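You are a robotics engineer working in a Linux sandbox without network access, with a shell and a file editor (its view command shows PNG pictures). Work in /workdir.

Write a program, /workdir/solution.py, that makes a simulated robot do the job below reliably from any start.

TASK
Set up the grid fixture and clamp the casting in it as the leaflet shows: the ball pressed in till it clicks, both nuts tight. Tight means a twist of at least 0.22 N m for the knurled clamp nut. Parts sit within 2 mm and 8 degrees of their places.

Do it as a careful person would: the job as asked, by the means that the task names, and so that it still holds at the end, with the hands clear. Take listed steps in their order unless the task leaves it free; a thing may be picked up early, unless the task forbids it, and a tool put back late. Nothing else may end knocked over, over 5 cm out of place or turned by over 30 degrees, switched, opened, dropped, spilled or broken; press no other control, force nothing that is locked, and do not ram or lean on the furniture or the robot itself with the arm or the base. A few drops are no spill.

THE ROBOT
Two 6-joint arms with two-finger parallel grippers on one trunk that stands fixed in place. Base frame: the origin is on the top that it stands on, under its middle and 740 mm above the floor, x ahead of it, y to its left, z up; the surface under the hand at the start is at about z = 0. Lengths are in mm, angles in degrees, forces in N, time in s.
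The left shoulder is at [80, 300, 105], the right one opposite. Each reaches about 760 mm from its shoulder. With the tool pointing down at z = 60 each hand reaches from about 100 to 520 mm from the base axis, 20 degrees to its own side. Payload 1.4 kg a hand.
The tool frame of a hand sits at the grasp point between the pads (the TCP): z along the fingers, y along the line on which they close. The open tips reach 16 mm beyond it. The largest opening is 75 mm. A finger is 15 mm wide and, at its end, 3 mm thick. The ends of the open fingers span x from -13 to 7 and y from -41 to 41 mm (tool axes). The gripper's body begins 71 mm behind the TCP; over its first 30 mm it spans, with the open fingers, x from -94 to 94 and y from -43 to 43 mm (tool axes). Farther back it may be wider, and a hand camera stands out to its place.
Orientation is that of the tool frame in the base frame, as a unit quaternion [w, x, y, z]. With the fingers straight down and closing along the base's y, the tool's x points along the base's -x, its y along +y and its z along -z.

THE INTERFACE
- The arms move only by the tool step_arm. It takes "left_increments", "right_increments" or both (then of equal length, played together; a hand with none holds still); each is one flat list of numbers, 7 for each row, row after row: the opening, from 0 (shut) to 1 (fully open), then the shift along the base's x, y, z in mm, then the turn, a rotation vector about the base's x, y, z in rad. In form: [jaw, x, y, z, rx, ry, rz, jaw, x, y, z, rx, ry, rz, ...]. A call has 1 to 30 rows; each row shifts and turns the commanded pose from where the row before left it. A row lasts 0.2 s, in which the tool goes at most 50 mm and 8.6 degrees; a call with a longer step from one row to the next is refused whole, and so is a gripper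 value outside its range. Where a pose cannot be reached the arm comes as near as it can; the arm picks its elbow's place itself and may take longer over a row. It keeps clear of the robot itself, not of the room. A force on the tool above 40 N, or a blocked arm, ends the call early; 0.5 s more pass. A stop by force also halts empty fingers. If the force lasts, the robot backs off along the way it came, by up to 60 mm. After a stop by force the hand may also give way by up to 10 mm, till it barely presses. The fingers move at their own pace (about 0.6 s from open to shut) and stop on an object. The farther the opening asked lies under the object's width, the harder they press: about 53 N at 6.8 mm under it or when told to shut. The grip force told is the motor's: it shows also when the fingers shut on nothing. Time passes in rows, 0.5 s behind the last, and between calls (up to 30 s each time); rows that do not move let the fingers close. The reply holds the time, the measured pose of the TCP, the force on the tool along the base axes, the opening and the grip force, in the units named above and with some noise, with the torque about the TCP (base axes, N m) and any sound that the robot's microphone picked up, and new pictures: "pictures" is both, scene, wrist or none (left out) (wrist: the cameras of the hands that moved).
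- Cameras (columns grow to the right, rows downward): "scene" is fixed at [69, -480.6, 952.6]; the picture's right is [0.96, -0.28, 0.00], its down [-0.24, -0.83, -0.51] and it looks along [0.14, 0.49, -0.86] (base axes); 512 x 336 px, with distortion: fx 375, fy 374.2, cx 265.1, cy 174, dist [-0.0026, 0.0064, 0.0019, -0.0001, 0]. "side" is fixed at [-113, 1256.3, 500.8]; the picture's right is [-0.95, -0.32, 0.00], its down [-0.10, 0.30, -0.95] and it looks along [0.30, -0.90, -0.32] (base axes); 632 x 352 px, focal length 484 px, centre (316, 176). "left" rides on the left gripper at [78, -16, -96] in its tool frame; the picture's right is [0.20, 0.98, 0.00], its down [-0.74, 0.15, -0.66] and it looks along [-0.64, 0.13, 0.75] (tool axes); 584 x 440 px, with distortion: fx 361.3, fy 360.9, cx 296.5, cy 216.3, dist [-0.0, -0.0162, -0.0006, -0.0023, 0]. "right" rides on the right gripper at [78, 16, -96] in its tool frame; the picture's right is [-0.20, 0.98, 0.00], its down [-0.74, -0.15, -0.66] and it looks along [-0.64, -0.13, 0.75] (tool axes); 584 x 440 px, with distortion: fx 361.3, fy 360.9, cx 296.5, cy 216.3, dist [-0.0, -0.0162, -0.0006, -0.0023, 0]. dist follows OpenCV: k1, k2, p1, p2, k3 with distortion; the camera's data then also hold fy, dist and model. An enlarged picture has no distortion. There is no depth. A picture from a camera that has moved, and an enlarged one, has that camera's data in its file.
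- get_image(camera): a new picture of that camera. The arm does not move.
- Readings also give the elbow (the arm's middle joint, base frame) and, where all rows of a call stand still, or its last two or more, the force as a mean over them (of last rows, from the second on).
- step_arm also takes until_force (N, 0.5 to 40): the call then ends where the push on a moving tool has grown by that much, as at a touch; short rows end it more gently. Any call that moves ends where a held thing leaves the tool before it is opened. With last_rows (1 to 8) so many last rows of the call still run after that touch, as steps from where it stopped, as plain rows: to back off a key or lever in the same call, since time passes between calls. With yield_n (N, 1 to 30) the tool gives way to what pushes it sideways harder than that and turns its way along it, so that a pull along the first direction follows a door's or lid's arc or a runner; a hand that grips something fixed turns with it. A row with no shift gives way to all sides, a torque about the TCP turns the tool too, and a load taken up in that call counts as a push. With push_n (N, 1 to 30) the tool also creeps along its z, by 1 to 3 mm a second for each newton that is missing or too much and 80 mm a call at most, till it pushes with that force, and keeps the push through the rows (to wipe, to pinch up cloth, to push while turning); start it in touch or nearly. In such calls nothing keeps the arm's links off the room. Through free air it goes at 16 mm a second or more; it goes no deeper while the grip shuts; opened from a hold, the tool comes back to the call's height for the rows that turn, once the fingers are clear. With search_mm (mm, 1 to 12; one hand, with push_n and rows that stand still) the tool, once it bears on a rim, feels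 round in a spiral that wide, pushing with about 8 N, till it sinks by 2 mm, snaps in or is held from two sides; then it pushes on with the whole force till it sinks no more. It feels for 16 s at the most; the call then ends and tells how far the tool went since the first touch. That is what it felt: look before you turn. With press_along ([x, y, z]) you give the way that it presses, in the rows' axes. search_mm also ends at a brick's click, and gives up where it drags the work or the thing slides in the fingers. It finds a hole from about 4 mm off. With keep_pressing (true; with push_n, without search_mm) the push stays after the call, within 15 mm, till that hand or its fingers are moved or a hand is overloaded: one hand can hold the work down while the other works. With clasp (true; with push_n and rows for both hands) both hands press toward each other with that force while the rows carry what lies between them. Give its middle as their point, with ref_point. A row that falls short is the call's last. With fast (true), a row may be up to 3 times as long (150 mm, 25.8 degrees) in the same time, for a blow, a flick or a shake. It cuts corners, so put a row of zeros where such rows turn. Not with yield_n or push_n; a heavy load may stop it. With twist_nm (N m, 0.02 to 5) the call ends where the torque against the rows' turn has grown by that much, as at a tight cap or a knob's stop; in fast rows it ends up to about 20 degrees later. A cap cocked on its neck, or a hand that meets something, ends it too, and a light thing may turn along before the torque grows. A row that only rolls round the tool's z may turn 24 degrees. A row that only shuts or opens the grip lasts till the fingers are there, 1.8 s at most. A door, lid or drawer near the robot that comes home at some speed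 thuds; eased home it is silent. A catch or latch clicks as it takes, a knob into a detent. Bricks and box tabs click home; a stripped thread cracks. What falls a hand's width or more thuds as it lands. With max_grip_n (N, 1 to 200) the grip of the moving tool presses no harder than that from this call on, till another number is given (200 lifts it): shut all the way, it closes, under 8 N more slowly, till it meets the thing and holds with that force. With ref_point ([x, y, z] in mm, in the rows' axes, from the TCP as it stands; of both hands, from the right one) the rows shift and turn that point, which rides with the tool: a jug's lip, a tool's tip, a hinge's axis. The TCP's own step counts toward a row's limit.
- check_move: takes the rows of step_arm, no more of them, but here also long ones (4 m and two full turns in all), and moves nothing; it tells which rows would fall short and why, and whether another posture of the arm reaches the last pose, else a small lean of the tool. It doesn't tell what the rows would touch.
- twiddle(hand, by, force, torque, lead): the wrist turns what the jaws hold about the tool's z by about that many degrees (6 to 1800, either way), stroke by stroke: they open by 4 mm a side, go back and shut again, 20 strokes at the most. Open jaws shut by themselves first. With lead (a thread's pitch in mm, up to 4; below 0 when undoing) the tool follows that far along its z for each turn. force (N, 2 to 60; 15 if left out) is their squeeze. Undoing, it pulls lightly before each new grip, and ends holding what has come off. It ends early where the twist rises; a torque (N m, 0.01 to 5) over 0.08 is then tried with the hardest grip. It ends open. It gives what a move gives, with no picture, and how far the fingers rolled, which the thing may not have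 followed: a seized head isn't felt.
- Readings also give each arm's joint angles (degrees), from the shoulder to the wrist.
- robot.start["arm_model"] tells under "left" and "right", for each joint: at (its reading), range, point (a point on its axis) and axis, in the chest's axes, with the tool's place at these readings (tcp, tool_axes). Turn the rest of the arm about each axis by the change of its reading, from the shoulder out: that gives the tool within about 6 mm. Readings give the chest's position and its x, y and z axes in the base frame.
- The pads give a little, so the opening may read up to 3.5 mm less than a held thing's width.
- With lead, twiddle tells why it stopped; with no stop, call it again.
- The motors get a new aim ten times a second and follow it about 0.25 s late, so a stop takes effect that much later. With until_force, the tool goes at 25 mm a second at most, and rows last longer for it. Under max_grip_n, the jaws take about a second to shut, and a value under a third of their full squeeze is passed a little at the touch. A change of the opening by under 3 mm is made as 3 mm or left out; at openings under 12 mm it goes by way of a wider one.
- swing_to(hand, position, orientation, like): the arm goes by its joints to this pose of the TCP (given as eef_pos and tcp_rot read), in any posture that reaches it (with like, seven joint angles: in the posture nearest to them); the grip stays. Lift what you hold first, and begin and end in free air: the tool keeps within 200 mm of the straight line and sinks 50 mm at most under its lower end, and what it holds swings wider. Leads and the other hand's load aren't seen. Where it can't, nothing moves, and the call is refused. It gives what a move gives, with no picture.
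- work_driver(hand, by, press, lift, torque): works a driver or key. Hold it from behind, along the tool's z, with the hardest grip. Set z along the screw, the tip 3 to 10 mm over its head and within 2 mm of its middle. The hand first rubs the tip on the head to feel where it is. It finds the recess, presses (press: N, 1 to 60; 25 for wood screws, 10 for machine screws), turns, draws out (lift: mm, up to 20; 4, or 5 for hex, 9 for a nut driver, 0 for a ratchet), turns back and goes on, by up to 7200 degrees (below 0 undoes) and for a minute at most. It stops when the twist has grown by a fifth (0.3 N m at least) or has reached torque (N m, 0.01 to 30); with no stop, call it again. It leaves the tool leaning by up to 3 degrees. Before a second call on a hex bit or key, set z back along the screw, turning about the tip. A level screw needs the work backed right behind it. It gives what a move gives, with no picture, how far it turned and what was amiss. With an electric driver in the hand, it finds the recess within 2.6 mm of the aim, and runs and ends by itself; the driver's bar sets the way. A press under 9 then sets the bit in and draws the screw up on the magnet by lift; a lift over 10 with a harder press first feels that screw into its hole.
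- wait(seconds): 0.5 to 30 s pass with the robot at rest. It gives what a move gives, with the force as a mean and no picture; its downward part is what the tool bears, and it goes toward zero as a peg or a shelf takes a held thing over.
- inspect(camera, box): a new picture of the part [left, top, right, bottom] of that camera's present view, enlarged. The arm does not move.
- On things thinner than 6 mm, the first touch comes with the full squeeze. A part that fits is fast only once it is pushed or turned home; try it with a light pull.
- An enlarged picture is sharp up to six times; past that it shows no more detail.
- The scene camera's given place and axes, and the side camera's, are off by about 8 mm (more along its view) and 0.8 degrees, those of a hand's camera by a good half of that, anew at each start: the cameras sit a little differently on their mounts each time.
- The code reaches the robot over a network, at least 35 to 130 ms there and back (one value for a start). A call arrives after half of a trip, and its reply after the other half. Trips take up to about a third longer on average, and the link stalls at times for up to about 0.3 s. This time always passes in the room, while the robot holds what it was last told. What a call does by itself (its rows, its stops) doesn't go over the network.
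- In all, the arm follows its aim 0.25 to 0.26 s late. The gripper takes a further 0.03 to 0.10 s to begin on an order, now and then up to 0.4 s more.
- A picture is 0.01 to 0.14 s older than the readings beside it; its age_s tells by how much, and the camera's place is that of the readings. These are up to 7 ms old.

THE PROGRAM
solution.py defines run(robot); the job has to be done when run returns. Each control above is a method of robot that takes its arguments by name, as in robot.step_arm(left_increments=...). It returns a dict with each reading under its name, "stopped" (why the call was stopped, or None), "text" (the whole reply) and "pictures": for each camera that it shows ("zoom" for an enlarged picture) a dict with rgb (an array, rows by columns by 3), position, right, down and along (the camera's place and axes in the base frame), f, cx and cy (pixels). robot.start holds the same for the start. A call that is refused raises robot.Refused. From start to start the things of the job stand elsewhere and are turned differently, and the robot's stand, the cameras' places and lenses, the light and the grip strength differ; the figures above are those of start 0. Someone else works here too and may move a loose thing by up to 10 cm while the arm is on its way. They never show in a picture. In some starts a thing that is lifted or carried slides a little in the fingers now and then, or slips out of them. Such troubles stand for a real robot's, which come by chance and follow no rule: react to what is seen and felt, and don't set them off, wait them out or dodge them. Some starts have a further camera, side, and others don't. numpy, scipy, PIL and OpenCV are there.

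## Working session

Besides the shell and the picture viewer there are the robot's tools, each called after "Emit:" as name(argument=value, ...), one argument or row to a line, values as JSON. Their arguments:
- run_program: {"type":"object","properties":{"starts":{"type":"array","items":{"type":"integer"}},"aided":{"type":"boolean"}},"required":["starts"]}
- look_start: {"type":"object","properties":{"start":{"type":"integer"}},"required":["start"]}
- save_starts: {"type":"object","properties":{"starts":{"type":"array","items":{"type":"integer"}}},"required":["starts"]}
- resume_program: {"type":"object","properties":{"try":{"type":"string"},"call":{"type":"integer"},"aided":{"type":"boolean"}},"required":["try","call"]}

Start 0 reads:
time_s: 0.0
left_eef_pos: [396.4, 294.8, 124.7]
left_tcp_rot: [-0.008, -0.001, 1.0, -0.004]
left_wrist_force: [1.2, 0.0, -0.7]
left_wrist_torque: [0.0, 0.03, -0.03]
left_grip_width: 75.0
left_grip_force: 0.1
left_joint angles: [0.6, 25.3, 0.0, 73.8, 81.7, 89.4, 0.6]
left_elbow: [193.0, 299.1, 343.9]
right_eef_pos: [397.2, -295.0, 128.9]
right_tcp_rot: [-0.012, -0.011, 1.0, 0.007]
right_wrist_force: [1.0, 0.1, 0.7]
right_wrist_torque: [-0.02, 0.01, -0.01]
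right_grip_width: 75.0
right_grip_force: 0.1
right_joint angles: [0.5, 26.0, 0.0, 71.9, 83.4, 89.2, -0.7]
right_elbow: [196.2, -299.2, 342.0]
chest position: [0.0, -0.0, 105.1]
chest axes: [[1.0, 0.0, 0.0], [0.0, 1.0, 0.0], [0.0, 0.0, 1.0]]
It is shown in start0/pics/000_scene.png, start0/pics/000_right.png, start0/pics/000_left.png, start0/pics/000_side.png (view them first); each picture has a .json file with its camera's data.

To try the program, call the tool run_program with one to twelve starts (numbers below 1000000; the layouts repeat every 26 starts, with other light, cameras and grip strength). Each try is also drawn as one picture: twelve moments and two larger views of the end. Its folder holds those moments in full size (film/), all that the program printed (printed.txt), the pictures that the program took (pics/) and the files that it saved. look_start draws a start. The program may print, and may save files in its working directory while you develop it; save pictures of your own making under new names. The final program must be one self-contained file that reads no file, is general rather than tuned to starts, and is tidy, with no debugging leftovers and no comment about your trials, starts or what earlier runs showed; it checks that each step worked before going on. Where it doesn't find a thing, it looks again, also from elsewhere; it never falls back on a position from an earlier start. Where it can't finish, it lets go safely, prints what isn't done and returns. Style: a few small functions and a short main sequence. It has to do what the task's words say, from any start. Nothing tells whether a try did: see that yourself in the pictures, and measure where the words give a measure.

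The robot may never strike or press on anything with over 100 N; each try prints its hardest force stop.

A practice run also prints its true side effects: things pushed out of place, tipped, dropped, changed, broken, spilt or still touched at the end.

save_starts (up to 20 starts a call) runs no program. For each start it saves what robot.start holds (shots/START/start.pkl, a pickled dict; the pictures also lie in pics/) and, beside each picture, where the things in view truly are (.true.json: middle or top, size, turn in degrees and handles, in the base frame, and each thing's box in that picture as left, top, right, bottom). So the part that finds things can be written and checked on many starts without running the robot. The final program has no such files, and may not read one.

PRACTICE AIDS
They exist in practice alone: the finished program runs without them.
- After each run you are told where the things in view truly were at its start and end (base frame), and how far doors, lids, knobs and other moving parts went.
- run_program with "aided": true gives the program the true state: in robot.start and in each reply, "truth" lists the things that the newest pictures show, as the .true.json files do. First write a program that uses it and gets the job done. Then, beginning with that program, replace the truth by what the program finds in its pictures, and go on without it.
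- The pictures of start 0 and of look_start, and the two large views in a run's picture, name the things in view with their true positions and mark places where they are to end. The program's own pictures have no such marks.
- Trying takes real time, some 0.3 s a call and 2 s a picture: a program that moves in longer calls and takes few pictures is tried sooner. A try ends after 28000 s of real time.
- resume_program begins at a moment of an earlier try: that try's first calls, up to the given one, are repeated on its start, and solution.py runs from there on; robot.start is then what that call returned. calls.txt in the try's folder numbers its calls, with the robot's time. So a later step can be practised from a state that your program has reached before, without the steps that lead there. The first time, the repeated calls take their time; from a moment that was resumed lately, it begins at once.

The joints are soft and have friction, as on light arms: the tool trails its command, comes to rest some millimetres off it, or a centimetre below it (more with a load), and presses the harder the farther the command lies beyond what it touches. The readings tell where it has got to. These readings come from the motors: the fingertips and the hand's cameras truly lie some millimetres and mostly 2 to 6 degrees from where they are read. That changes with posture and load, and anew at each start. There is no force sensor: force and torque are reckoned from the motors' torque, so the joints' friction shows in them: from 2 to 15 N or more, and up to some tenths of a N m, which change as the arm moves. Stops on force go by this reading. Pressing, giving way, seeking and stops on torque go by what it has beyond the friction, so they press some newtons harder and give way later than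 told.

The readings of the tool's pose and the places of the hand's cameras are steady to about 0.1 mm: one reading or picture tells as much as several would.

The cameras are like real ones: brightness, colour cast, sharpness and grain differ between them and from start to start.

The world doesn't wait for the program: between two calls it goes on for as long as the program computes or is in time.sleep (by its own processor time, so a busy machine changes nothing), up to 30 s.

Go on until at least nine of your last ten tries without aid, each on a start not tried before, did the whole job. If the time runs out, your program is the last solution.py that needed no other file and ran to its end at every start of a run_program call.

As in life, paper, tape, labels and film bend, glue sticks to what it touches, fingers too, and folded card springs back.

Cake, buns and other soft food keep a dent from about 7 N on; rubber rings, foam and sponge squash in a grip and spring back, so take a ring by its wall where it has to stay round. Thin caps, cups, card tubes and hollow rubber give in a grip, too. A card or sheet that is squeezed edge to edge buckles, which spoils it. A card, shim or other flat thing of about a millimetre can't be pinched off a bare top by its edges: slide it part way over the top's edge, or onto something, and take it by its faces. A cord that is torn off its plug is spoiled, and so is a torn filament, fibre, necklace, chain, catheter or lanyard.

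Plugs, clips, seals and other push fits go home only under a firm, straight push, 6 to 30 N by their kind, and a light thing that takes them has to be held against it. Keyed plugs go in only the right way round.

```bash
cd /workdir; ls -laR . | head -50; cat start0/pics/*.json; nproc; free -g; python3 -c "import cv2, scipy, numpy; print(cv2.__version__, scipy.__version__, numpy.__version__)"; pip list 2>/dev/null
```

```text
.:
total 16
drwxr-xr-x  4 agent agent 4096 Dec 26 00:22 .
drwxr-xr-x 22 root  root  4096 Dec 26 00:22 ..
drwxr-xr-x  2 agent agent 4096 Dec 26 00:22 pics
drwxr-xr-x  3 agent agent 4096 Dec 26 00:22 start0

./pics:
total 8
drwxr-xr-x 2 agent agent 4096 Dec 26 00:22 .
drwxr-xr-x 4 agent agent 4096 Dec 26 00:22 ..

./start0:
total 12
drwxr-xr-x 3 agent agent 4096 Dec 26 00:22 .
drwxr-xr-x 4 agent agent 4096 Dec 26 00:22 ..
drwxr-xr-x 2 agent agent 4096 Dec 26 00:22 pics

./start0/pics:
total 1284
drwxr-xr-x 2 agent agent   4096 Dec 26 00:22 .
drwxr-xr-x 3 agent agent   4096 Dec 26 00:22 ..
-rw-r--r-- 1 agent agent    273 Jan  1  1970 000_left.json
-rw-r--r-- 1 agent agent 324707 Jan  1  1970 000_left.png
-rw-r--r-- 1 agent agent    274 Jan  1  1970 000_right.json
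-rw-r--r-- 1 agent agent 263720 Jan  1  1970 000_right.png
-rw-r--r-- 1 agent agent    272 Jan  1  1970 000_scene.json
-rw-r--r-- 1 agent agent 288012 Jan  1  1970 000_scene.png
-rw-r--r-- 1 agent agent    197 Jan  1  1970 000_side.json
-rw-r--r-- 1 agent agent 404540 Jan  1  1970 000_side.png
{"position": [319.2, 278.4, 222.5], "right": [-0.2043, 0.9789, -0.0067], "down": [0.7484, 0.1607, 0.6435], "along": [0.631, 0.1265, -0.7654], "f": 361.3, "cx": 296.5, "cy": 216.3, "fy": 360.9, "dist": [-0.0, -0.0162, -0.0006, -0.0023, 0], "model": "radial", "age_s": 0.091}{"position": [320.2, -282.9, 226.7], "right": [0.1812, 0.9834, 0.0094], "down": [0.7568, -0.1455, 0.6372], "along": [0.6281, -0.1084, -0.7706], "f": 361.3, "cx": 296.5, "cy": 216.3, "fy": 360.9, "dist": [-0.0, -0.0162, -0.0006, -0.0023, 0], "model": "radial", "age_s": 0.11}{"position": [69.0, -480.6, 952.6], "right": [0.9613, -0.2754, 0.0], "down": [-0.2371, -0.8276, -0.5087], "along": [0.1401, 0.4891, -0.8609], "f": 375.0, "cx": 265.1, "cy": 174.0, "fy": 374.2, "dist": [-0.0026, 0.0064, 0.0019, -0.0001, 0], "model": "radial", "age_s": 0.1}{"position": [-113.0, 1256.3, 500.8], "right": [-0.9479, -0.3187, 0.0], "down": [-0.1012, 0.301, -0.9482], "along": [0.3022, -0.8988, -0.3175], "f": 483.6, "cx": 316.0, "cy": 176.0, "age_s": 0.102}2
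               total        used        free      shared  buff/cache   available
Mem:               3           0           3           0           0           3
Swap:              0           0           0
4.12.0 1.16.1 2.3.5
```

View /workdir/start0/pics/000_scene.png

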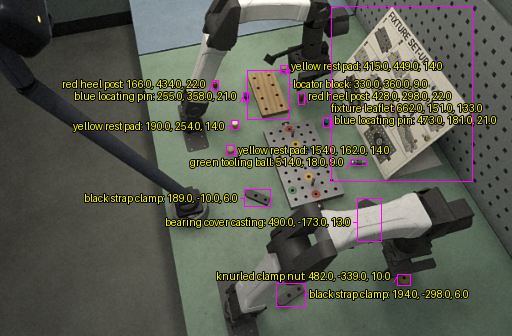

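View /workdir/start0/pics/000_right.png

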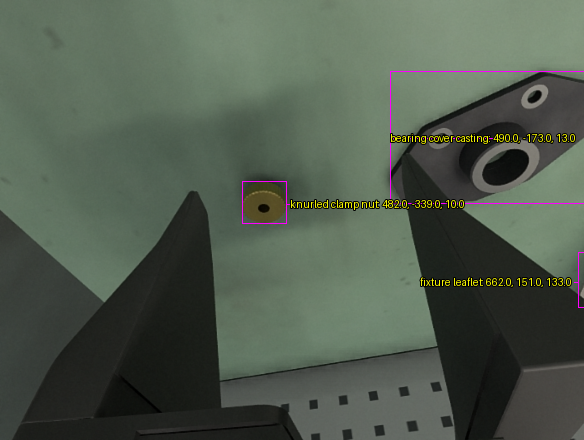

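View /workdir/start0/pics/000_left.png

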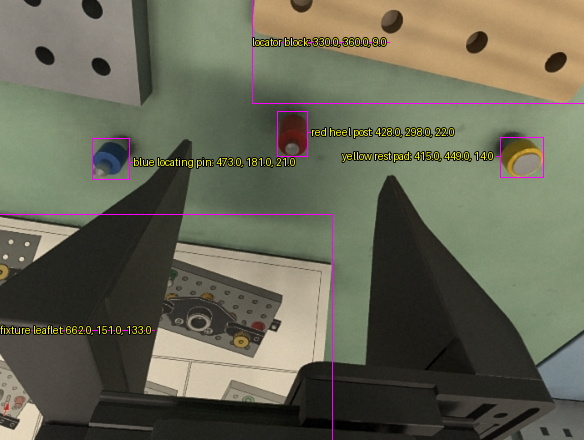

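View /workdir/start0/pics/000_side.png

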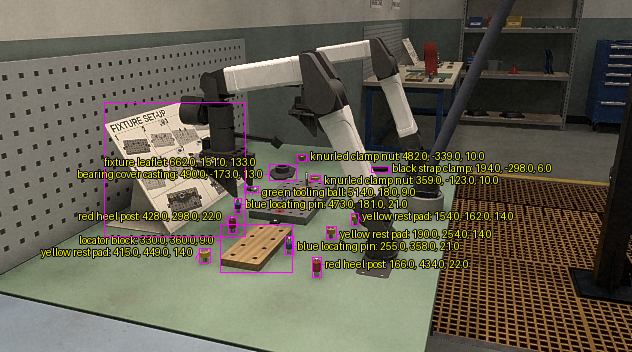

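Emit:
save_starts(
  starts=[0,1,2,3,4,5,6,7,8,9,10,11,12,13,14,15,16,17,18,19],
)

```text
shots/0: start.pkl, pics/000_scene.true.json, pics/000_right.true.json, pics/000_left.true.json, pics/000_side.true.json
shots/1: start.pkl, pics/000_scene.true.json, pics/000_right.true.json, pics/000_left.true.json, pics/000_side.true.json
shots/2: start.pkl, pics/000_scene.true.json, pics/000_right.true.json, pics/000_left.true.json, pics/000_side.true.json
shots/3: start.pkl, pics/000_scene.true.json, pics/000_right.true.json, pics/000_left.true.json, pics/000_side.true.json
shots/4: start.pkl, pics/000_scene.true.json, pics/000_right.true.json, pics/000_left.true.json, pics/000_side.true.json
shots/5: start.pkl, pics/000_scene.true.json, pics/000_right.true.json, pics/000_left.true.json, pics/000_side.true.json
shots/6: start.pkl, pics/000_scene.true.json, pics/000_right.true.json, pics/000_left.true.json, pics/000_side.true.json
shots/7: start.pkl, pics/000_scene.true.json, pics/000_right.true.json, pics/000_left.true.json, pics/000_side.true.json
shots/8: start.pkl, pics/000_scene.true.json, pics/000_right.true.json, pics/000_left.true.json, pics/000_side.true.json
shots/9: start.pkl, pics/000_scene.true.json, pics/000_right.true.json, pics/000_left.true.json, pics/000_side.true.json
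shots/10: start.pkl, pics/000_scene.true.json, pics/000_right.true.json, pics/000_left.true.json, pics/000_side.true.json
shots/11: start.pkl, pics/000_scene.true.json, pics/000_right.true.json, pics/000_left.true.json, pics/000_side.true.json
shots/12: start.pkl, pics/000_scene.true.json, pics/000_right.true.json, pics/000_left.true.json, pics/000_side.true.json
shots/13: start.pkl, pics/000_scene.true.json, pics/000_right.true.json, pics/000_left.true.json, pics/000_side.true.json
shots/14: start.pkl, pics/000_scene.true.json, pics/000_right.true.json, pics/000_left.true.json, pics/000_side.true.json
shots/15: start.pkl, pics/000_scene.true.json, pics/000_right.true.json, pics/000_left.true.json, pics/000_side.true.json
shots/16: start.pkl, pics/000_scene.true.json, pics/000_right.true.json, pics/000_left.true.json, pics/000_side.true.json
shots/17: start.pkl, pics/000_scene.true.json, pics/000_right.true.json, pics/000_left.true.json, pics/000_side.true.json
shots/18: start.pkl, pics/000_scene.true.json, pics/000_right.true.json, pics/000_left.true.json, pics/000_side.true.json
shots/19: start.pkl, pics/000_scene.true.json, pics/000_right.true.json, pics/000_left.true.json, pics/000_side.true.json
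```

```bash
cd /workdir; cat > solution.py <<'E'
import numpy as np
def run(robot):
    s=robot.start
    for k,v in s.items():
        if k!='pictures': print(k,v)
    r=robot.inspect(camera='scene',box=[330,0,480,190])
    print(r['text'])
    r=robot.inspect(camera='scene',box=[240,105,370,215])
    r=robot.inspect(camera='side',box=[100,95,260,240])
    r=robot.inspect(camera='left',box=[0,210,340,440])
E
```

```text
(no output)
```

Emit:
run_program(
  starts=[0],
  aided=true,
)

```text
start 0: the program ran to its end; ended at 0 s after 4 calls; force stops 0; side effects: none; picture: runs/002_start0/film.png
truly, at the start (base frame, mm): yellow rest pad middle [415.0, 449.0, 14.0], turned -64.0 degrees; yellow rest pad middle [190.0, 254.0, 14.0], turned -18.0 degrees; yellow rest pad middle [154.0, 162.0, 14.0], turned 31.0 degrees; blue locating pin middle [473.0, 181.0, 21.0], turned 113.0 degrees; blue locating pin middle [255.0, 358.0, 21.0], turned 153.0 degrees; red heel post middle [428.0, 298.0, 22.0], turned -160.0 degrees; red heel post middle [166.0, 434.0, 22.0], turned -19.0 degrees; bearing cover casting middle [490.0, -173.0, 13.0], turned 104.0 degrees; black strap clamp middle [194.0, -298.0, 6.0], turned -164.0 degrees; black strap clamp middle [189.0, -10.0, 6.0], turned 139.0 degrees; green tooling ball middle [514.0, 18.0, 9.0], turned 165.0 degrees; knurled clamp nut middle [359.0, -123.0, 10.0], turned 37.0 degrees; knurled clamp nut middle [482.0, -339.0, 10.0], turned -157.0 degrees; locator block middle [330.0, 360.0, 9.0], turned -90.0 degrees; fixture leaflet middle [662.0, 151.0, 133.0], turned -89.0 degrees
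truly, at the end (base frame, mm): yellow rest pad middle [415.0, 449.0, 14.0], turned -64.0 degrees; yellow rest pad middle [190.0, 254.0, 14.0], turned -18.0 degrees; yellow rest pad middle [154.0, 162.0, 14.0], turned 31.0 degrees; blue locating pin middle [473.0, 181.0, 21.0], turned 113.0 degrees; blue locating pin middle [255.0, 358.0, 21.0], turned 153.0 degrees; red heel post middle [428.0, 298.0, 22.0], turned -160.0 degrees; red heel post middle [166.0, 434.0, 22.0], turned -19.0 degrees; bearing cover casting middle [490.0, -173.0, 13.0], turned 104.0 degrees; black strap clamp middle [194.0, -298.0, 6.0], turned -164.0 degrees; black strap clamp middle [189.0, -10.0, 6.0], turned 139.0 degrees; green tooling ball middle [514.0, 18.0, 9.0], turned 165.0 degrees; knurled clamp nut middle [359.0, -123.0, 10.0], turned 37.0 degrees; knurled clamp nut middle [482.0, -339.0, 10.0], turned -157.0 degrees; locator block middle [330.0, 360.0, 9.0], turned -90.0 degrees; fixture leaflet middle [662.0, 151.0, 133.0], turned -89.0 degrees
104.0, 'tilt': 0, 'foot_top_z': [0.0, 26.0]}, {'name': 'black strap clamp', 'centre': [194.0, -298.0, 6.0], 'size': [75.0, 24.0, 12.0], 'yaw': -164.0, 'tilt': 0, 'foot_top_z': [0.0, 12.0]}, {'name': 'black strap clamp', 'centre': [189.0, -10.0, 6.0], 'size': [75.0, 24.0, 12.0], 'yaw': 139.0, 'tilt': 0, 'foot_top_z': [0.0, 12.0]}, {'name': 'green tooling ball', 'centre': [514.0, 18.0, 9.0], 'size': [18.0, 18.0, 48.0], 'yaw': 165.0, 'tilt': 90, 'foot_top_z': [0.0, 18.0]}, {'name': 'knurled clamp nut', 'centre': [359.0, -123.0, 10.0], 'size': [32.0, 32.0, 20.0], 'yaw': 37.0, 'tilt': 0, 'foot_top_z': [0.0, 20.0]}, {'name': 'knurled clamp nut', 'centre': [482.0, -339.0, 10.0], 'size': [32.0, 32.0, 20.0], 'yaw': -157.0, 'tilt': 0, 'foot_top_z':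 [0.0, 20.0]}, {'name': 'locator block', 'centre': [330.0, 360.0, 9.0], 'size': [190.0, 92.0, 18.0], 'yaw': -90.0, 'tilt': 0, 'foot_top_z': [0.0, 18.0]}, {'name': 'fixture leaflet', 'centre': [662.0, 151.0, 133.0], 'size': [420.0, 193.0, 265.0], 'yaw': -89.0, 'tilt': 0, 'foot_top_z': [0.0, 265.0]}]
arm_model {'left': {'at': [0.55, 25.27, 0.0, 73.83, 81.75, 89.45, 0.61], 'range': [[-148.0, 173.0], [-88.0, 118.0], [0.0, 0.0], [2.0, 175.0], [-88.0, 88.0], [2.0, 178.0], [-118.0, 118.0]], 'point': [[60.0, 300.0, -40.9], [80.0, 299.8, 0.0], [80.0, 299.8, 0.0], [192.7, 298.7, 238.8], [444.1, 296.3, 259.3], [482.5, 295.9, 184.7], [442.5, 296.0, 150.0]], 'axis': [[0.0, 0.0, -1.0], [0.0097, 1.0, 0.0], [0.0, 0.0, 0.0], [0.0097, 1.0, 0.0], [0.0097, 1.0, 0.0], [0.9998, -0.0097, -0.0148], [0.0149, 0.0095, 0.9998]], 'slides': [False, False, False, False, False, False, False], 'tcp': [396.5, 294.7, 19.6], 'tool_axes': [[-0.9999, -0.0009, 0.0149], [-0.0011, 1.0, -0.0095], [-0.0149, -0.0095, -0.9998]]}, 'right': {'at': [0.53, 25.99, 0.0, 71.93, 83.38, 89.17, -0.74], 'range': [[-148.0, 173.0], [-88.0, 118.0], [0.0, 0.0], [2.0, 175.0], [-88.0, 88.0], [2.0, 178.0], [-118.0, 118.0]], 'point': [[60.0, -300.0, -40.9], [80.0, -299.8, 0.0], [80.0, -299.8, 0.0], [195.7, -298.7, 237.3], [446.6, -296.4, 263.0], [484.4, -296.1, 188.1], [444.1, -295.9, 153.7]], 'axis': [[0.0, 0.0, 1.0], [-0.0092, 1.0, 0.0], [0.0, 0.0, 0.0], [-0.0092, 1.0, 0.0], [-0.0092, 1.0, 0.0], [-0.9997, -0.0092, 0.0228], [-0.0229, 0.0142, -0.9996]], 'slides': [False, False, False, False, False, False, False], 'tcp': [397.1, -295.1, 23.8], 'tool_axes': [[-0.9995, -0.0221, 0.0226], [-0.0218, 0.9997, 0.0147], [-0.0229, 0.0142, -0.9996]]}}
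1.74 times; it has an f, cx and cy of its own
```

```bash
cd /workdir; ls -R runs/002_start0; cat runs/002_start0/printed.txt | cut -c1-1500; cat runs/002_start0/calls.txt; cat shots/0/pics/000_scene.true.json; cat runs/002_start0/pics/*zoom*.json
```

```text
runs/002_start0:
calls.txt
film
film.png
pics
printed.txt
solution.py

runs/002_start0/film:
00_0s.png
01_0s.png
02_0s.png
03_0s.png
04_0s.png
05_0s.png
06_0s.png
07_0s.png
08_0s.png
09_0s.png
10_0s.png
11_0s.png

runs/002_start0/pics:
000_left.json
000_left.png
000_right.json
000_right.png
000_scene.json
000_scene.png
000_side.json
000_side.png
001_zoom.json
001_zoom.png
002_zoom.json
002_zoom.png
003_zoom.json
003_zoom.png
004_zoom.json
004_zoom.png
stopped None
text time_s: 0.0
left_eef_pos: [396.4, 294.8, 124.7]
left_tcp_rot: [-0.008, -0.001, 1.0, -0.004]
left_wrist_force: [1.2, 0.0, -0.7]
left_wrist_torque: [0.0, 0.03, -0.03]
left_grip_width: 75.0
left_grip_force: 0.1
left_joint angles: [0.6, 25.3, 0.0, 73.8, 81.7, 89.4, 0.6]
left_elbow: [193.0, 299.1, 343.9]
right_eef_pos: [397.2, -295.0, 128.9]
right_tcp_rot: [-0.012, -0.011, 1.0, 0.007]
right_wrist_force: [1.0, 0.1, 0.7]
right_wrist_torque: [-0.02, 0.01, -0.01]
right_grip_width: 75.0
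right_grip_force: 0.1
right_joint angles: [0.5, 26.0, 0.0, 71.9, 83.4, 89.2, -0.7]
right_elbow: [196.2, -299.2, 342.0]
chest position: [0.0, -0.0, 105.1]
chest axes: [[1.0, 0.0, 0.0], [0.0, 1.0, 0.0], [0.0, 0.0, 1.0]]
time_s 0.0
left_eef_pos [396.4, 294.8, 124.7]
left_tcp_rot [-0.008, -0.001, 1.0, -0.004]
left_wrist_force [1.2, 0.0, -0.7]
left_wrist_torque [0.0, 0.03, -0.03]
left_grip_width 75.0
left_grip_force 0.1
left_joint angles [0.6, 25.3, 0.0, 73.8, 81.7, 89.4, 0.6]
left_elbow [193.0, 299.1, 343.9]
right_eef_pos [397.2, -295.0, 128.9]
right_tcp_rot [-0.012, -0.011, 1.0, 0.007]
right_wrist_force [1.0, 0.1, 0.7]
right_wrist_torque [-0.02, 0.01, -0.01]
right_grip_width 75.0
right_grip_force 0.1
right_joint angles [0.5, 26.0, 0.0, 71.9, 83.4, 89.2, -0.7]
right_elbow [196.2, -299.2, 342.0]
chest position [0.0, -0.0, 105.1]
chest axes [[1.0, 0.0, 0.0], [0.0, 1.0, 0.0], [0.0, 0.0, 1.0]]
truth [{'name': 'yellow rest pad', 'centre': [415.0, 449.0, 14.0], 'size': [22.0, 22.0, 28.0], 'yaw': -64.0, 'tilt': 0, 'foot_top_z': [0.0, 28.0]}, {'name': 'yellow rest pad', 'centre': [190.0, 254.0, 14.0], 'size': [22.0, 22.0, 28.0], 'yaw': -18.0, 'tilt': 0, 'foot_top_z': [0.0, 28.0]}, {'name': 'yellow rest pad', 'centre': [154.0, 162.0, 14.0], 'size': [22.0, 22.0, 28.0], 'yaw': 31.0, 'tilt': 0, 'foot_top_z': [0.0, 28.0]}, {'name': 'blue locating pin', 'centre': [473.0, 181.0, 21.0], 'size': [18.0, 18.0, 41.0], 'yaw': 113.0, 'tilt': 0, 'foot_top_z': [0.0, 41.0]}, {'name': 'blue locating pin', 'centre': [255.0, 358.0, 21.0], 'size': [18.0, 18.0, 41.0], 'yaw': 153.0, 'tilt': 0, 'foot_top_z': [0.0, 41.0]}, {'name': 'red heel post', 'centre': [428.0, 298.0, 22.0], 'size': [18.0, 18.0, 43.0], 'yaw': -160.0, 'tilt': 0, 'foot_top_z': [0.0, 43.0]}, {'name': 'red heel post', 'centre': [166.0, 434.0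, 22.0], 'size': [18.0, 18.0, 43.0], 'yaw': -19.0, 'tilt': 0, 'foot_top_z': [0.0, 43.0]}, {'name': 'bearing cover casting', 'centre': [490.0, -173.0, 13.0], 'size': [142.0, 82.0, 26.0], 'yaw': 104.0, 'tilt': 0, 'foot_top_z': [0.0, 26.0]}, {'name': 'black strap clamp', 'centre': [194.0, -298.0, 6.0], 'size': [75.0, 24.0, 12.0], 'yaw': -164.0, 'tilt': 0, 'foot_top_z': [0.0, 12.0]}, {'name': 'black strap clamp', 'centre': [189.0, -10.0, 6.0], 'size': [75.0, 24.0, 12.0], 'yaw': 139.0, 'tilt': 0, 'foot_top_z': [0.0, 12.0]}, {'name': 'green tooling ball', 'centre': [514.0, 18.0, 9.0], 'size': [1
arm_model {'left': {'at': [0.55, 25.27, 0.0, 73.83, 81.75, 89.45, 0.61], 'range': [[-148.0, 173.0], [-88.0, 118.0], [0.0, 0.0], [2.0, 175.0], [-88.0, 88.0], [2.0, 178.0], [-118.0, 118.0]], 'point': [[60.0, 300.0, -40.9], [80.0, 299.8, 0.0], [80.0, 299.8, 0.0], [192.7, 298.7, 238.8], [444.1, 296.3, 259.3], [482.5, 295.9, 184.7], [442.5, 296.0, 150.0]], 'axis': [[0.0, 0.0, -1.0], [0.0097, 1.0, 0.0], [0.0, 0.0, 0.0], [0.0097, 1.0, 0.0], [0.0097, 1.0, 0.0], [0.9998, -0.0097, -0.0148], [0.0149, 0.0095, 0.9998]], 'slides': [False, False, False, False, False, False, False], 'tcp': [396.5, 294.7, 19.6], 'tool_axes': [[-0.9999, -0.0009, 0.0149], [-0.0011, 1.0, -0.0095], [-0.0149, -0.0095, -0.9998]]}, 'right': {'at': [0.53, 25.99, 0.0, 71.93, 83.38, 89.17, -0.74], 'range': [[-148.0, 173.0], [-88.0, 118.0], [0.0, 0.0], [2.0, 175.0], [-88.0, 88.0], [2.0, 178.0], [-118.0, 118.0]], 'point': [[60.0, -300.0, -40.9], [80.0, -299.8, 0.0], [80.0, -299.8, 0.0], [195.7, -298.7, 237.3], [446.6, -296.4, 263.0], [484.4, -296.1, 188.1], [444.1, -295.9, 153.7]], 'axis': [[0.0, 0.0, 1.0], [-0.0092, 1.0, 0.0], [0.0, 0.0, 0.0], [-0.0092, 1.0, 0.0], [-0.0092, 1.0, 0.0], [-0.9997, -0.0092, 0.0228], [-0.0229, 0.0142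, -0.9996]], 'slides': [False, False, False, False, False, False, False], 'tcp': [397.1, -295.1, 23.8], 'tool_axes': [[-0.9995, -0.0221, 0.0226], [-0.0218, 0.9997, 0.0147], [-0.0229, 0.0142, -0.9996]]}}
1.74 times; it has an f, cx and cy of its own
1 0.1 s inspect
2 0.2 s inspect
3 0.3 s inspect
4 0.4 s inspect
{"time_s": 0.0, "things": [{"name": "yellow rest pad", "centre": [415.0, 449.0, 14.0], "size": [22.0, 22.0, 28.0], "yaw": -64.0, "tilt": 0, "foot_top_z": [0.0, 28.0], "box": [280, 65, 287, 73]}, {"name": "yellow rest pad", "centre": [190.0, 254.0, 14.0], "size": [22.0, 22.0, 28.0], "yaw": -18.0, "tilt": 0, "foot_top_z": [0.0, 28.0], "box": [231, 120, 238, 129]}, {"name": "yellow rest pad", "centre": [154.0, 162.0, 14.0], "size": [22.0, 22.0, 28.0], "yaw": 31.0, "tilt": 0, "foot_top_z": [0.0, 28.0], "box": [226, 145, 234, 155]}, {"name": "blue locating pin", "centre": [473.0, 181.0, 21.0], "size": [18.0, 18.0, 41.0], "yaw": 113.0, "tilt": 0, "foot_top_z": [0.0, 41.0], "box": [323, 117, 330, 127]}, {"name": "blue locating pin", "centre": [255.0, 358.0, 21.0], "size": [18.0, 18.0, 41.0], "yaw": 153.0, "tilt": 0, "foot_top_z": [0.0, 41.0], "box": [243, 92, 249, 101]}, {"name": "red heel post", "centre": [428.0, 298.0, 22.0], "size": [18.0, 18.0, 43.0], "yaw": -160.0, "tilt": 0, "foot_top_z": [0.0, 43.0], "box": [298, 93, 304, 104]}, {"name": "red heel post", "centre": [166.0, 434.0, 22.0], "size": [18.0, 18.0, 43.0], "yaw": -19.0, "tilt": 0, "foot_top_z": [0.0, 43.0], "box": [212, 80, 218, 90]}, {"name": "bearing cover casting", "centre": [490.0, -173.0, 13.0], "size": [142.0, 82.0, 26.0], "yaw": 104.0, "tilt": 0, "foot_top_z": [0.0, 26.0], "box": [357, 198, 381, 241]}, {"name": "black strap clamp", "centre": [194.0, -298.0, 6.0], "size": [75.0, 24.0, 12.0], "yaw": -164.0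, "tilt": 0, "foot_top_z": [0.0, 12.0], "box": [276, 283, 305, 306]}, {"name": "black strap clamp", "centre": [189.0, -10.0, 6.0], "size": [75.0, 24.0, 12.0], "yaw": 139.0, "tilt": 0, "foot_top_z": [0.0, 12.0], "box": [244, 189, 270, 206]}, {"name": "green tooling ball", "centre": [514.0, 18.0, 9.0], "size": [18.0, 18.0, 48.0], "yaw": 165.0, "tilt": 90, "foot_top_z": [0.0, 18.0], "box": [350, 159, 366, 165]}, {"name": "knurled clamp nut", "centre": [359.0, -123.0, 10.0], "size": [32.0, 32.0, 20.0], "yaw": 37.0, "tilt": 0, "foot_top_z": [0.0, 20.0]}, {"name": "knurled clamp nut", "centre": [482.0, -339.0, 10.0], "size": [32.0, 32.0, 20.0], "yaw": -157.0, "tilt": 0, "foot_top_z": [0.0, 20.0], "box": [397, 274, 410, 285]}, {"name": "locator block", "centre": [330.0, 360.0, 9.0], "size": [190.0, 92.0, 18.0], "yaw": -90.0, "tilt": 0, "foot_top_z": [0.0, 18.0], "box": [247, 70, 289, 119]}, {"name": "fixture leaflet", "centre": [662.0, 151.0, 133.0], "size": [420.0, 193.0, 265.0], "yaw": -89.0, "tilt": 0, "foot_top_z": [0.0, 265.0], "box": [331, 6, 472, 181]}]}{"position": [69.0, -480.6, 952.6], "right": [0.9613, -0.2754, 0.0], "down": [-0.2371, -0.8276, -0.5087], "along": [0.1401, 0.4891, -0.8609], "f": 653.4, "cx": 42.4, "cy": 304.8, "age_s": 0.123}{"position": [69.0, -480.6, 952.6], "right": [0.9613, -0.2754, 0.0], "down": [-0.2371, -0.8276, -0.5087], "along": [0.1401, 0.4891, -0.8609], "f": 1130.4, "cx": 135.4, "cy": 208.9, "age_s": 0.123}{"position": [-113.0, 1256.3, 500.8], "right": [-0.9479, -0.3187, 0.0], "down": [-0.1012, 0.301, -0.9482], "along": [0.3022, -0.8988, -0.3175], "f": 1173.9, "cx": 646.2, "cy": 196.6, "age_s": 0.088}{"position": [319.1, 278.2, 222.5], "right": [-0.2036, 0.979, -0.007], "down": [0.7485, 0.1603, 0.6435], "along": [0.6311, 0.1259, -0.7654], "f":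 612.6, "cx": 509.4, "cy": 51.5, "age_s": 0.1}
```

View /workdir/runs/002_start0/pics/001_zoom.png

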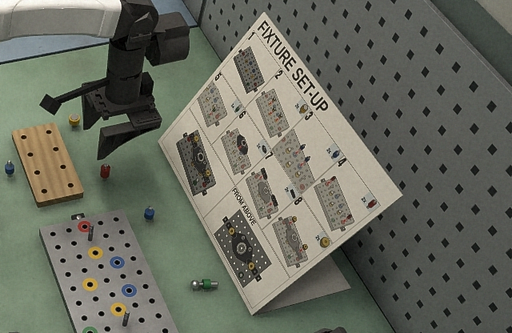

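View /workdir/runs/002_start0/pics/002_zoom.png

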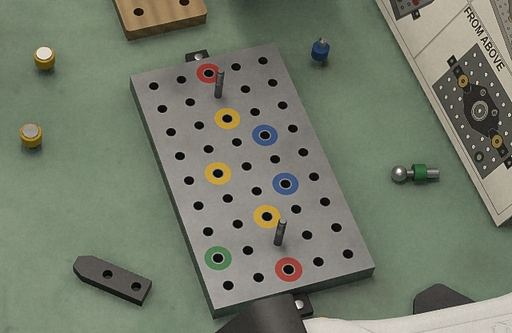

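View /workdir/runs/002_start0/pics/003_zoom.png

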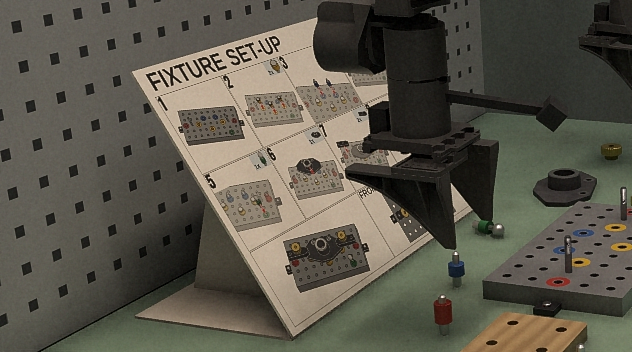

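View /workdir/runs/002_start0/film.png

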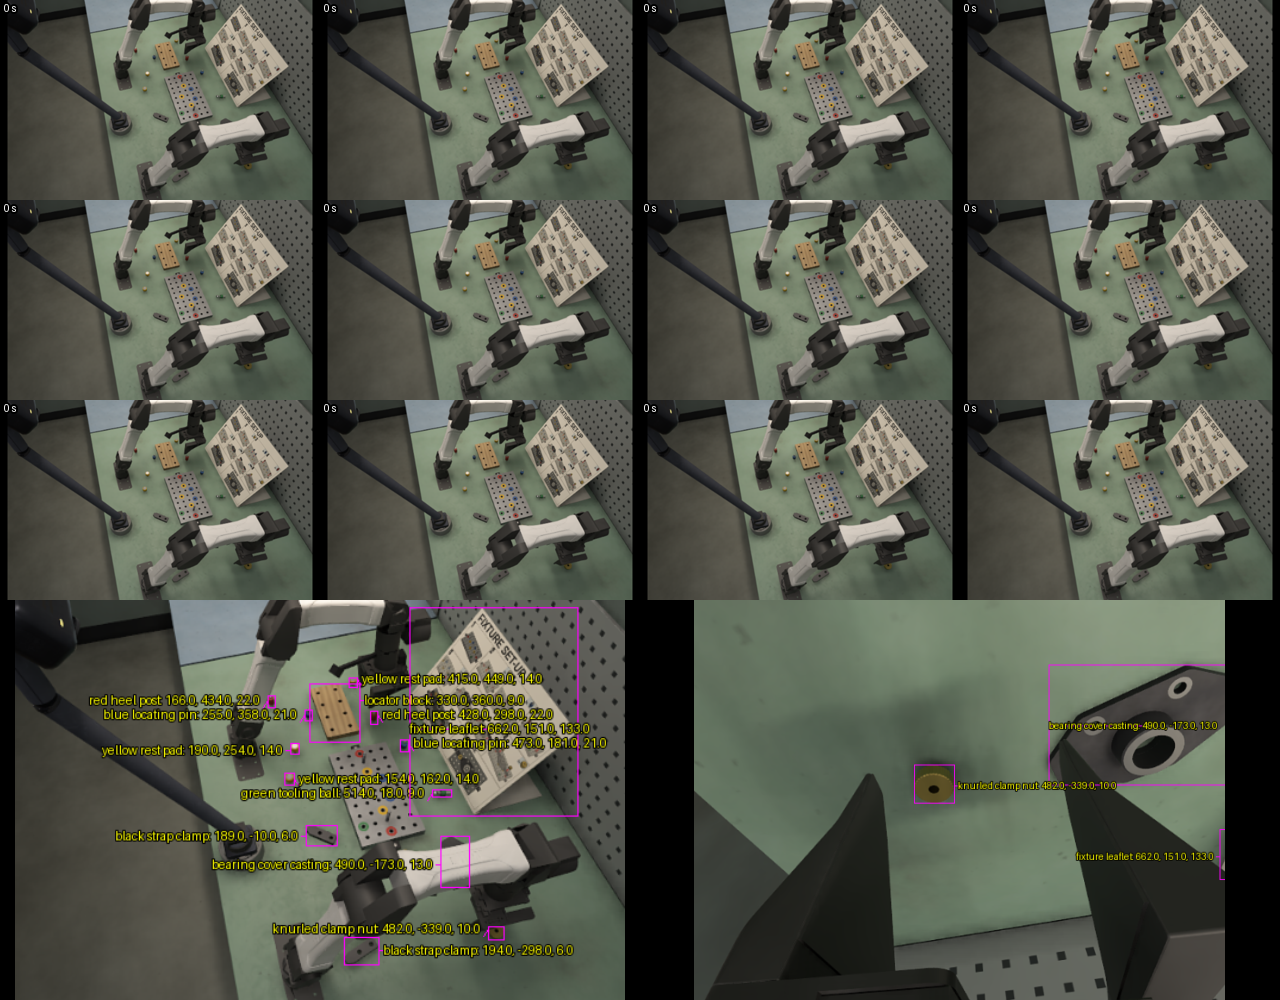

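```bash
cd /workdir; cat > lay.py <<'E'
import json,glob,pickle
for s in range(20):
    T={}
    for f in glob.glob(f'shots/{s}/pics/*.true.json'):
        for t in json.load(open(f))['things']:
            T[(t['name'],tuple(t['centre']))]=t
    st=pickle.load(open(f'shots/{s}/start.pkl','rb'))
    print(s,list(st['pictures'].keys()),st['left_eef_pos'],st['right_eef_pos'],st['chest position'], st['pictures']['scene']['position'],st['pictures']['scene']['rgb'].shape, st['pictures']['scene']['f'])
    print('   ','; '.join(f"{k[0].split()[-1]} {int(k[1][0])},{int(k[1][1])},{int(k[1][2])} y{int(t['yaw'])} t{t['tilt']}" for k,t in sorted(T.items())))
    print('   ',set((k[0].split()[-1],tuple(t['size'])) for k,t in T.items()) if s<3 else '')
E
python3 lay.py
python3 - <<'E'
from PIL import Image
ims=[Image.open(f'/workdir/shots/{s}/pics/000_scene.png') for s in range(12)]
W=Image.new('RGB',(512*3,336*4))
for i,m in enumerate(ims): W.paste(m,(i%3*512,i//3*336))
W.save('/workdir/pics/m.png')
E
```

```text
0 ['scene', 'right', 'left', 'side'] [396.4, 294.8, 124.7] [397.2, -295.0, 128.9] [0.0, -0.0, 105.1] [  69.  -480.6  952.6] (336, 512, 3) 375.0
    casting 490,-173,13 y104 t0; clamp 189,-10,6 y139 t0; clamp 194,-298,6 y-164 t0; pin 255,358,21 y153 t0; pin 473,181,21 y113 t0; leaflet 662,151,133 y-89 t0; ball 514,18,9 y165 t90; nut 359,-123,10 y37 t0; nut 482,-339,10 y-157 t0; block 330,360,9 y-90 t0; post 166,434,22 y-19 t0; post 428,298,22 y-160 t0; pad 154,162,14 y31 t0; pad 190,254,14 y-18 t0; pad 415,449,14 y-64 t0
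    {('block', (190.0, 92.0, 18.0)), ('casting', (142.0, 82.0, 26.0)), ('clamp', (75.0, 24.0, 12.0)), ('nut', (32.0, 32.0, 20.0)), ('post', (18.0, 18.0, 43.0)), ('leaflet', (420.0, 193.0, 265.0)), ('pin', (18.0, 18.0, 41.0)), ('ball', (18.0, 18.0, 48.0)), ('pad', (22.0, 22.0, 28.0))}
1 ['scene', 'right', 'left', 'side'] [399.9, 294.3, 113.5] [398.0, -295.0, 120.7] [0.1, -0.2, 105.0] [-176.1 -612.   811.1] (336, 512, 3) 401.0
    casting 419,-295,13 y133 t0; clamp 146,-206,6 y-61 t0; clamp 184,53,6 y42 t0; pin 215,325,21 y108 t0; pin 328,427,21 y-89 t0; leaflet 604,80,133 y-91 t0; ball 331,143,9 y-156 t90; nut 162,-281,10 y-103 t0; nut 336,-461,10 y-135 t0; block 330,260,9 y-90 t0; post 236,137,22 y-90 t0; post 422,225,22 y171 t0; pad 232,205,14 y47 t0; pad 447,271,11 y-112 t90; pad 471,132,14 y-147 t0
    {('block', (190.0, 92.0, 18.0)), ('casting', (142.0, 82.0, 26.0)), ('clamp', (75.0, 24.0, 12.0)), ('nut', (32.0, 32.0, 20.0)), ('post', (18.0, 18.0, 43.0)), ('leaflet', (420.0, 193.0, 265.0)), ('pin', (18.0, 18.0, 41.0)), ('ball', (18.0, 18.0, 48.0)), ('pad', (22.0, 22.0, 28.0))}
2 ['scene', 'right', 'left', 'side'] [398.4, 294.1, 115.8] [398.3, -294.2, 120.7] [0.0, -0.0, 105.1] [614.2 554.  816.4] (336, 512, 3) 393.0
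    casting 153,-198,13 y91 t0; clamp 145,-421,6 y176 t0; clamp 497,-252,6 y-98 t0; pin 354,326,21 y-152 t0; pin 509,-129,21 y-5 t0; leaflet 663,-63,133 y-91 t0; ball 519,-25,9 y-127 t90; nut 277,-368,10 y-65 t0; nut 527,-470,10 y-111 t0; block 330,160,9 y-90 t0; post 173,236,22 y-24 t0; post 466,3,22 y-124 t0; pad 221,-8,14 y1 t0; pad 447,238,14 y-125 t0; pad 464,90,14 y46 t0
    {('block', (190.0, 92.0, 18.0)), ('casting', (142.0, 82.0, 26.0)), ('clamp', (75.0, 24.0, 12.0)), ('nut', (32.0, 32.0, 20.0)), ('post', (18.0, 18.0, 43.0)), ('leaflet', (420.0, 193.0, 265.0)), ('pin', (18.0, 18.0, 41.0)), ('ball', (18.0, 18.0, 48.0)), ('pad', (22.0, 22.0, 28.0))}
3 ['scene', 'right', 'left', 'side'] [392.0, 295.0, 117.8] [398.9, -293.9, 121.1] [-0.1, -0.1, 104.9] [-609.4  932.8 1178.3] (336, 512, 3) 462.7
    casting 339,-402,13 y-174 t0; clamp 119,-116,6 y101 t0; clamp 302,-245,6 y56 t0; pin 161,109,21 y82 t0; pin 377,-221,21 y149 t0; leaflet 669,-50,133 y-86 t0; ball 428,137,9 y51 t90; nut 230,-369,10 y-79 t0; nut 517,-98,10 y88 t0; block 330,260,9 y-90 t0; post 116,-28,22 y-171 t0; post 234,-12,22 y41 t0; pad 185,307,14 y146 t0; pad 472,233,14 y-140 t0; pad 485,170,14 y110 t0
    
4 ['scene', 'right', 'left', 'side'] [397.1, 294.7, 116.2] [398.3, -294.4, 120.9] [-0.2, 0.0, 105.0] [349.5 521.  844.2] (336, 512, 3) 457.8
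    casting 397,-483,13 y154 t0; clamp 156,-417,6 y-61 t0; clamp 187,-607,6 y-73 t0; pin 118,-120,21 y-120 t0; pin 460,5,21 y173 t0; leaflet 676,-228,133 y-90 t0; ball 226,-361,9 y91 t90; nut 256,-486,10 y-108 t0; nut 365,-693,10 y144 t0; block 330,60,9 y-90 t0; post 211,32,22 y-167 t0; post 226,-57,22 y9 t0; pad 240,-219,14 y71 t0; pad 503,-191,14 y158 t0; pad 509,-11,14 y167 t0
    
5 ['scene', 'right', 'left', 'side'] [397.3, 294.6, 114.5] [399.7, -295.2, 119.5] [-0.1, -0.1, 105.0] [-378.2 -537.   665.2] (336, 512, 3) 416.4
    casting 453,-356,13 y-67 t0; clamp 136,-33,6 y-51 t0; clamp 244,-339,6 y38 t0; pin 209,86,21 y-6 t0; pin 290,153,21 y146 t0; leaflet 656,-37,133 y-93 t0; ball 507,26,9 y65 t90; nut 99,-129,10 y128 t0; nut 179,-421,10 y36 t0; block 349,284,9 y-95 t0; post 298,423,22 y173 t0; post 441,182,22 y-159 t0; pad 231,169,14 y-97 t0; pad 260,368,14 y-136 t180; pad 463,328,14 y-111 t0
    
6 ['scene', 'right', 'left', 'side'] [395.6, 294.4, 116.2] [398.5, -294.6, 121.0] [-0.0, -0.1, 105.0] [-333.2  315.6  817.8] (336, 512, 3) 450.4
    casting 197,-370,13 y-105 t0; clamp 106,-495,6 y-175 t0; clamp 209,-203,6 y-43 t0; pin 146,80,21 y37 t0; pin 426,121,21 y119 t0; leaflet 622,-118,133 y-85 t0; ball 330,48,9 y96 t90; nut 387,-565,10 y5 t0; nut 404,-348,10 y114 t0; block 330,160,9 y-90 t0; post 221,238,22 y-98 t0; post 462,-11,22 y-168 t0; pad 115,25,14 y105 t0; pad 205,-70,14 y7 t0; pad 210,81,14 y104 t0
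    
7 ['scene', 'right', 'left', 'side'] [396.6, 294.2, 115.8] [398.4, -295.1, 120.9] [0.0, -0.1, 104.9] [ 633.3 -428.2  910.9] (336, 512, 3) 370.4
    casting 413,-330,13 y-46 t0; clamp 277,-392,6 y148 t0; clamp 427,-213,6 y-164 t0; pin 141,263,21 y179 t0; pin 495,-87,21 y31 t0; leaflet 626,-63,133 y-88 t0; ball 173,71,9 y159 t90; nut 158,-285,10 y-110 t0; nut 206,-130,10 y-50 t0; block 330,260,9 y-90 t0; post 236,208,22 y109 t0; post 300,469,22 y-80 t0; pad 319,118,14 y-35 t0; pad 409,134,14 y24 t0; pad 469,143,14 y71 t0
    
8 ['scene', 'right', 'left', 'side'] [396.7, 294.7, 115.6] [397.6, -294.6, 121.3] [0.1, -0.1, 104.8] [-633.   282.7  892.2] (336, 512, 3) 462.7
    casting 509,-496,13 y164 t0; clamp 398,-346,6 y-1 t0; clamp 602,-342,6 y87 t0; pin 41,-98,21 y-10 t0; pin 383,177,21 y78 t0; leaflet 694,-7,133 y-49 t0; ball 520,-37,9 y-68 t90; nut 300,-285,10 y61 t0; nut 568,-112,10 y-40 t0; block 191,64,9 y-45 t0; post 227,250,22 y-120 t0; post 302,123,22 y-133 t0; pad 248,-133,14 y88 t0; pad 264,100,14 y110 t0; pad 398,94,14 y-166 t0
    
9 ['scene', 'right', 'left', 'side'] [397.2, 294.8, 110.0] [399.0, -294.3, 119.6] [0.2, 0.1, 104.9] [-297.8 -674.3  644.4] (336, 512, 3) 462.7
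    casting 388,-197,13 y72 t0; clamp 173,51,6 y99 t0; clamp 434,-333,6 y-171 t0; pin 93,138,21 y50 t0; pin 411,252,21 y127 t0; leaflet 669,-2,133 y-93 t0; ball 456,49,9 y16 t90; nut 125,-65,10 y91 t0; nut 519,-176,10 y-41 t0; block 330,360,9 y-90 t0; post 232,-30,22 y30 t0; post 523,138,22 y69 t0; pad 150,188,14 y-152 t0; pad 247,261,14 y-22 t0; pad 534,288,14 y-131 t0
    
10 ['scene', 'right', 'left', 'side'] [394.8, 294.5, 119.7] [398.1, -294.4, 120.5] [0.1, -0.1, 104.9] [-416.9 -662.3 1039.3] (336, 512, 3) 462.7
    casting 455,-269,13 y-94 t0; clamp 304,-400,6 y-23 t0; clamp 499,36,6 y117 t0; pin 203,-14,21 y-59 t0; pin 332,412,21 y144 t0; leaflet 667,-62,133 y-92 t0; ball 189,-97,9 y177 t90; nut 240,-236,10 y-29 t0; nut 350,-248,10 y-28 t0; block 330,260,9 y-90 t0; post 144,249,22 y-113 t0; post 191,281,22 y-85 t0; pad 244,369,14 y-118 t0; pad 250,178,14 y68 t0; pad 444,167,14 y-23 t0
    
11 ['scene', 'right', 'left', 'side'] [397.5, 293.9, 115.4] [398.9, -294.9, 120.8] [-0.0, 0.0, 105.0] [-165.4 -704.  1236.3] (336, 512, 3) 434.7
    casting 415,-347,13 y71 t0; clamp 251,-474,6 y125 t0; clamp 294,-361,6 y-67 t0; pin 191,37,21 y-135 t0; pin 426,231,21 y-156 t0; leaflet 656,-40,133 y-82 t0; ball 134,14,9 y66 t90; nut 341,-500,10 y70 t0; nut 503,-469,10 y117 t0; block 330,210,9 y-90 t0; post 116,147,22 y31 t0; post 457,123,22 y140 t0; pad 216,-123,14 y137 t0; pad 244,76,14 y173 t0; pad 493,54,14 y-49 t180
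    
12 ['scene', 'right', 'left', 'side'] [397.2, 294.6, 122.6] [399.3, -295.1, 120.8] [0.1, -0.1, 104.9] [-365.7 -556.4  731.3] (336, 512, 3) 393.3
    casting 420,-398,13 y150 t0; clamp 257,-445,6 y-169 t0; clamp 381,-574,6 y8 t0; pin 211,-188,21 y-17 t0; pin 468,18,21 y-49 t0; leaflet 636,-79,133 y-102 t0; ball 330,30,9 y175 t90; nut 112,-492,10 y115 t0; nut 278,-339,10 y108 t0; block 330,160,9 y-90 t0; post 204,-147,22 y52 t0; post 437,247,22 y9 t0; pad 177,-89,14 y174 t0; pad 209,49,14 y28 t0; pad 428,147,14 y31 t0
    
13 ['scene', 'right', 'left', 'side'] [189.3, 630.8, 112.0] [398.9, -294.1, 120.9] [0.2, 0.1, 104.9] [-229.1 -250.6  910.3] (336, 512, 3) 380.8
    casting 152,101,13 y150 t0; clamp 178,-48,6 y31 t0; clamp 497,151,6 y49 t0; pin 236,411,21 y99 t0; pin 567,512,21 y6 t0; ball 467,386,9 y-83 t90; nut 290,-185,10 y-63 t0; nut 430,-115,10 y136 t0; block 330,460,9 y-90 t0; post 441,225,22 y70 t0; post 501,268,22 y54 t0; pad 169,219,14 y-115 t0; pad 212,583,14 y131 t0; pad 479,468,14 y125 t0
    
14 ['scene', 'right', 'left', 'side'] [308.9, 295.4, 116.6] [398.1, -295.1, 121.1] [-0.0, -0.0, 105.1] [  580.4 -1310.6   948.7] (336, 512, 3) 462.7
    casting 330,-314,13 y0 t0; clamp 379,-522,6 y108 t0; clamp 450,-411,6 y14 t0; pin 105,-58,21 y-29 t0; pin 116,-9,21 y-77 t0; leaflet 604,74,133 y-48 t0; ball 477,-21,9 y-46 t90; nut 575,-391,10 y105 t0; nut 629,-523,10 y131 t0; block 191,64,9 y-45 t0; post 236,-188,22 y-96 t0; post 293,95,22 y-179 t0; pad 114,178,14 y-3 t0; pad 228,164,14 y-126 t0; pad 296,-190,14 y13 t0
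    
15 ['scene', 'right', 'left', 'side'] [397.3, 295.4, 116.1] [398.9, -294.8, 121.1] [-0.2, 0.1, 104.8] [-174.1 -756.2 1111.9] (336, 512, 3) 462.7
    casting 508,-298,13 y-160 t0; clamp 203,-108,6 y-49 t0; clamp 515,74,6 y138 t0; pin 148,159,21 y-126 t0; pin 188,153,21 y150 t0; leaflet 674,16,133 y-88 t0; ball 225,62,9 y11 t90; nut 267,-291,10 y49 t0; nut 281,-227,10 y34 t0; block 330,310,9 y-90 t0; post 487,210,22 y-140 t0; post 527,162,22 y-58 t0; pad 65,95,14 y147 t0; pad 346,193,14 y-175 t0; pad 464,449,14 y-11 t0
    
16 ['scene', 'right', 'left', 'side'] [398.5, 295.4, 120.0] [396.8, -294.8, 127.7] [0.1, -0.2, 105.0] [1202.6 -486.1  658.1] (336, 512, 3) 462.7
    casting 608,-284,13 y-53 t0; clamp 397,-432,6 y-136 t0; clamp 640,-480,6 y-57 t0; pin 71,-84,21 y74 t0; pin 331,89,21 y-88 t0; leaflet 675,17,133 y-47 t0; ball 545,-60,9 y156 t90; nut 481,-319,10 y-44 t0; nut 531,-448,10 y-152 t0; block 191,64,9 y-45 t0; post 262,168,22 y-133 t0; post 418,86,22 y-118 t0; pad 246,-192,14 y-107 t0; pad 398,-314,14 y-118 t0; pad 399,40,14 y-18 t0
    
17 ['scene', 'right', 'left', 'side'] [398.3, 294.4, 114.3] [398.5, -294.7, 120.4] [0.1, 0.0, 105.0] [187.4 550.1 839.9] (336, 512, 3) 315.6
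    casting 442,-525,13 y106 t0; clamp 153,-596,6 y-9 t0; clamp 431,-665,6 y-28 t0; pin 213,-132,21 y180 t0; pin 543,15,21 y9 t0; leaflet 671,-348,133 y-91 t0; ball 479,35,9 y-131 t90; nut 341,-457,10 y99 t0; nut 497,-251,10 y168 t0; block 330,60,9 y-90 t0; post 138,-33,22 y17 t0; post 504,-31,22 y1 t0; pad 157,-174,14 y-119 t0; pad 405,152,14 y-11 t0; pad 429,-38,14 y-80 t0
    
18 ['scene', 'right', 'left', 'side'] [397.2, 294.5, 116.7] [398.6, -295.3, 120.7] [0.2, 0.0, 104.9] [-563.5  707.8  808.7] (336, 512, 3) 462.7
    casting 462,-375,13 y-165 t0; clamp 252,-498,6 y155 t0; clamp 510,-247,6 y-170 t0; pin 203,360,21 y-138 t0; pin 437,229,21 y-59 t0; leaflet 670,-126,133 y-87 t0; ball 140,-110,9 y-112 t90; nut 161,-481,10 y165 t0; nut 186,-177,10 y117 t0; block 330,160,9 y-90 t0; post 494,236,22 y141 t0; post 526,147,22 y-162 t0; pad 136,22,14 y-16 t0; pad 221,26,14 y131 t0; pad 530,-28,14 y-118 t0
    
19 ['scene', 'right', 'left', 'side'] [399.2, 294.7, 116.8] [399.1, -295.1, 120.3] [-0.2, 0.1, 105.2] [-172.1  436.8  796.7] (336, 512, 3) 437.1
    casting 455,-422,13 y41 t0; clamp 186,-341,6 y-104 t0; clamp 427,-554,6 y152 t0; pin 96,82,21 y-96 t0; pin 141,-147,21 y-19 t0; leaflet 672,-199,133 y-87 t0; ball 153,-227,9 y161 t90; nut 238,-620,10 y95 t0; nut 269,-680,10 y-20 t0; block 330,60,9 y-90 t0; post 279,-84,22 y-95 t0; post 427,66,22 y32 t0; pad 186,-162,14 y48 t0; pad 236,-19,14 y-150 t0; pad 473,-81,14 y44 t0
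    
```

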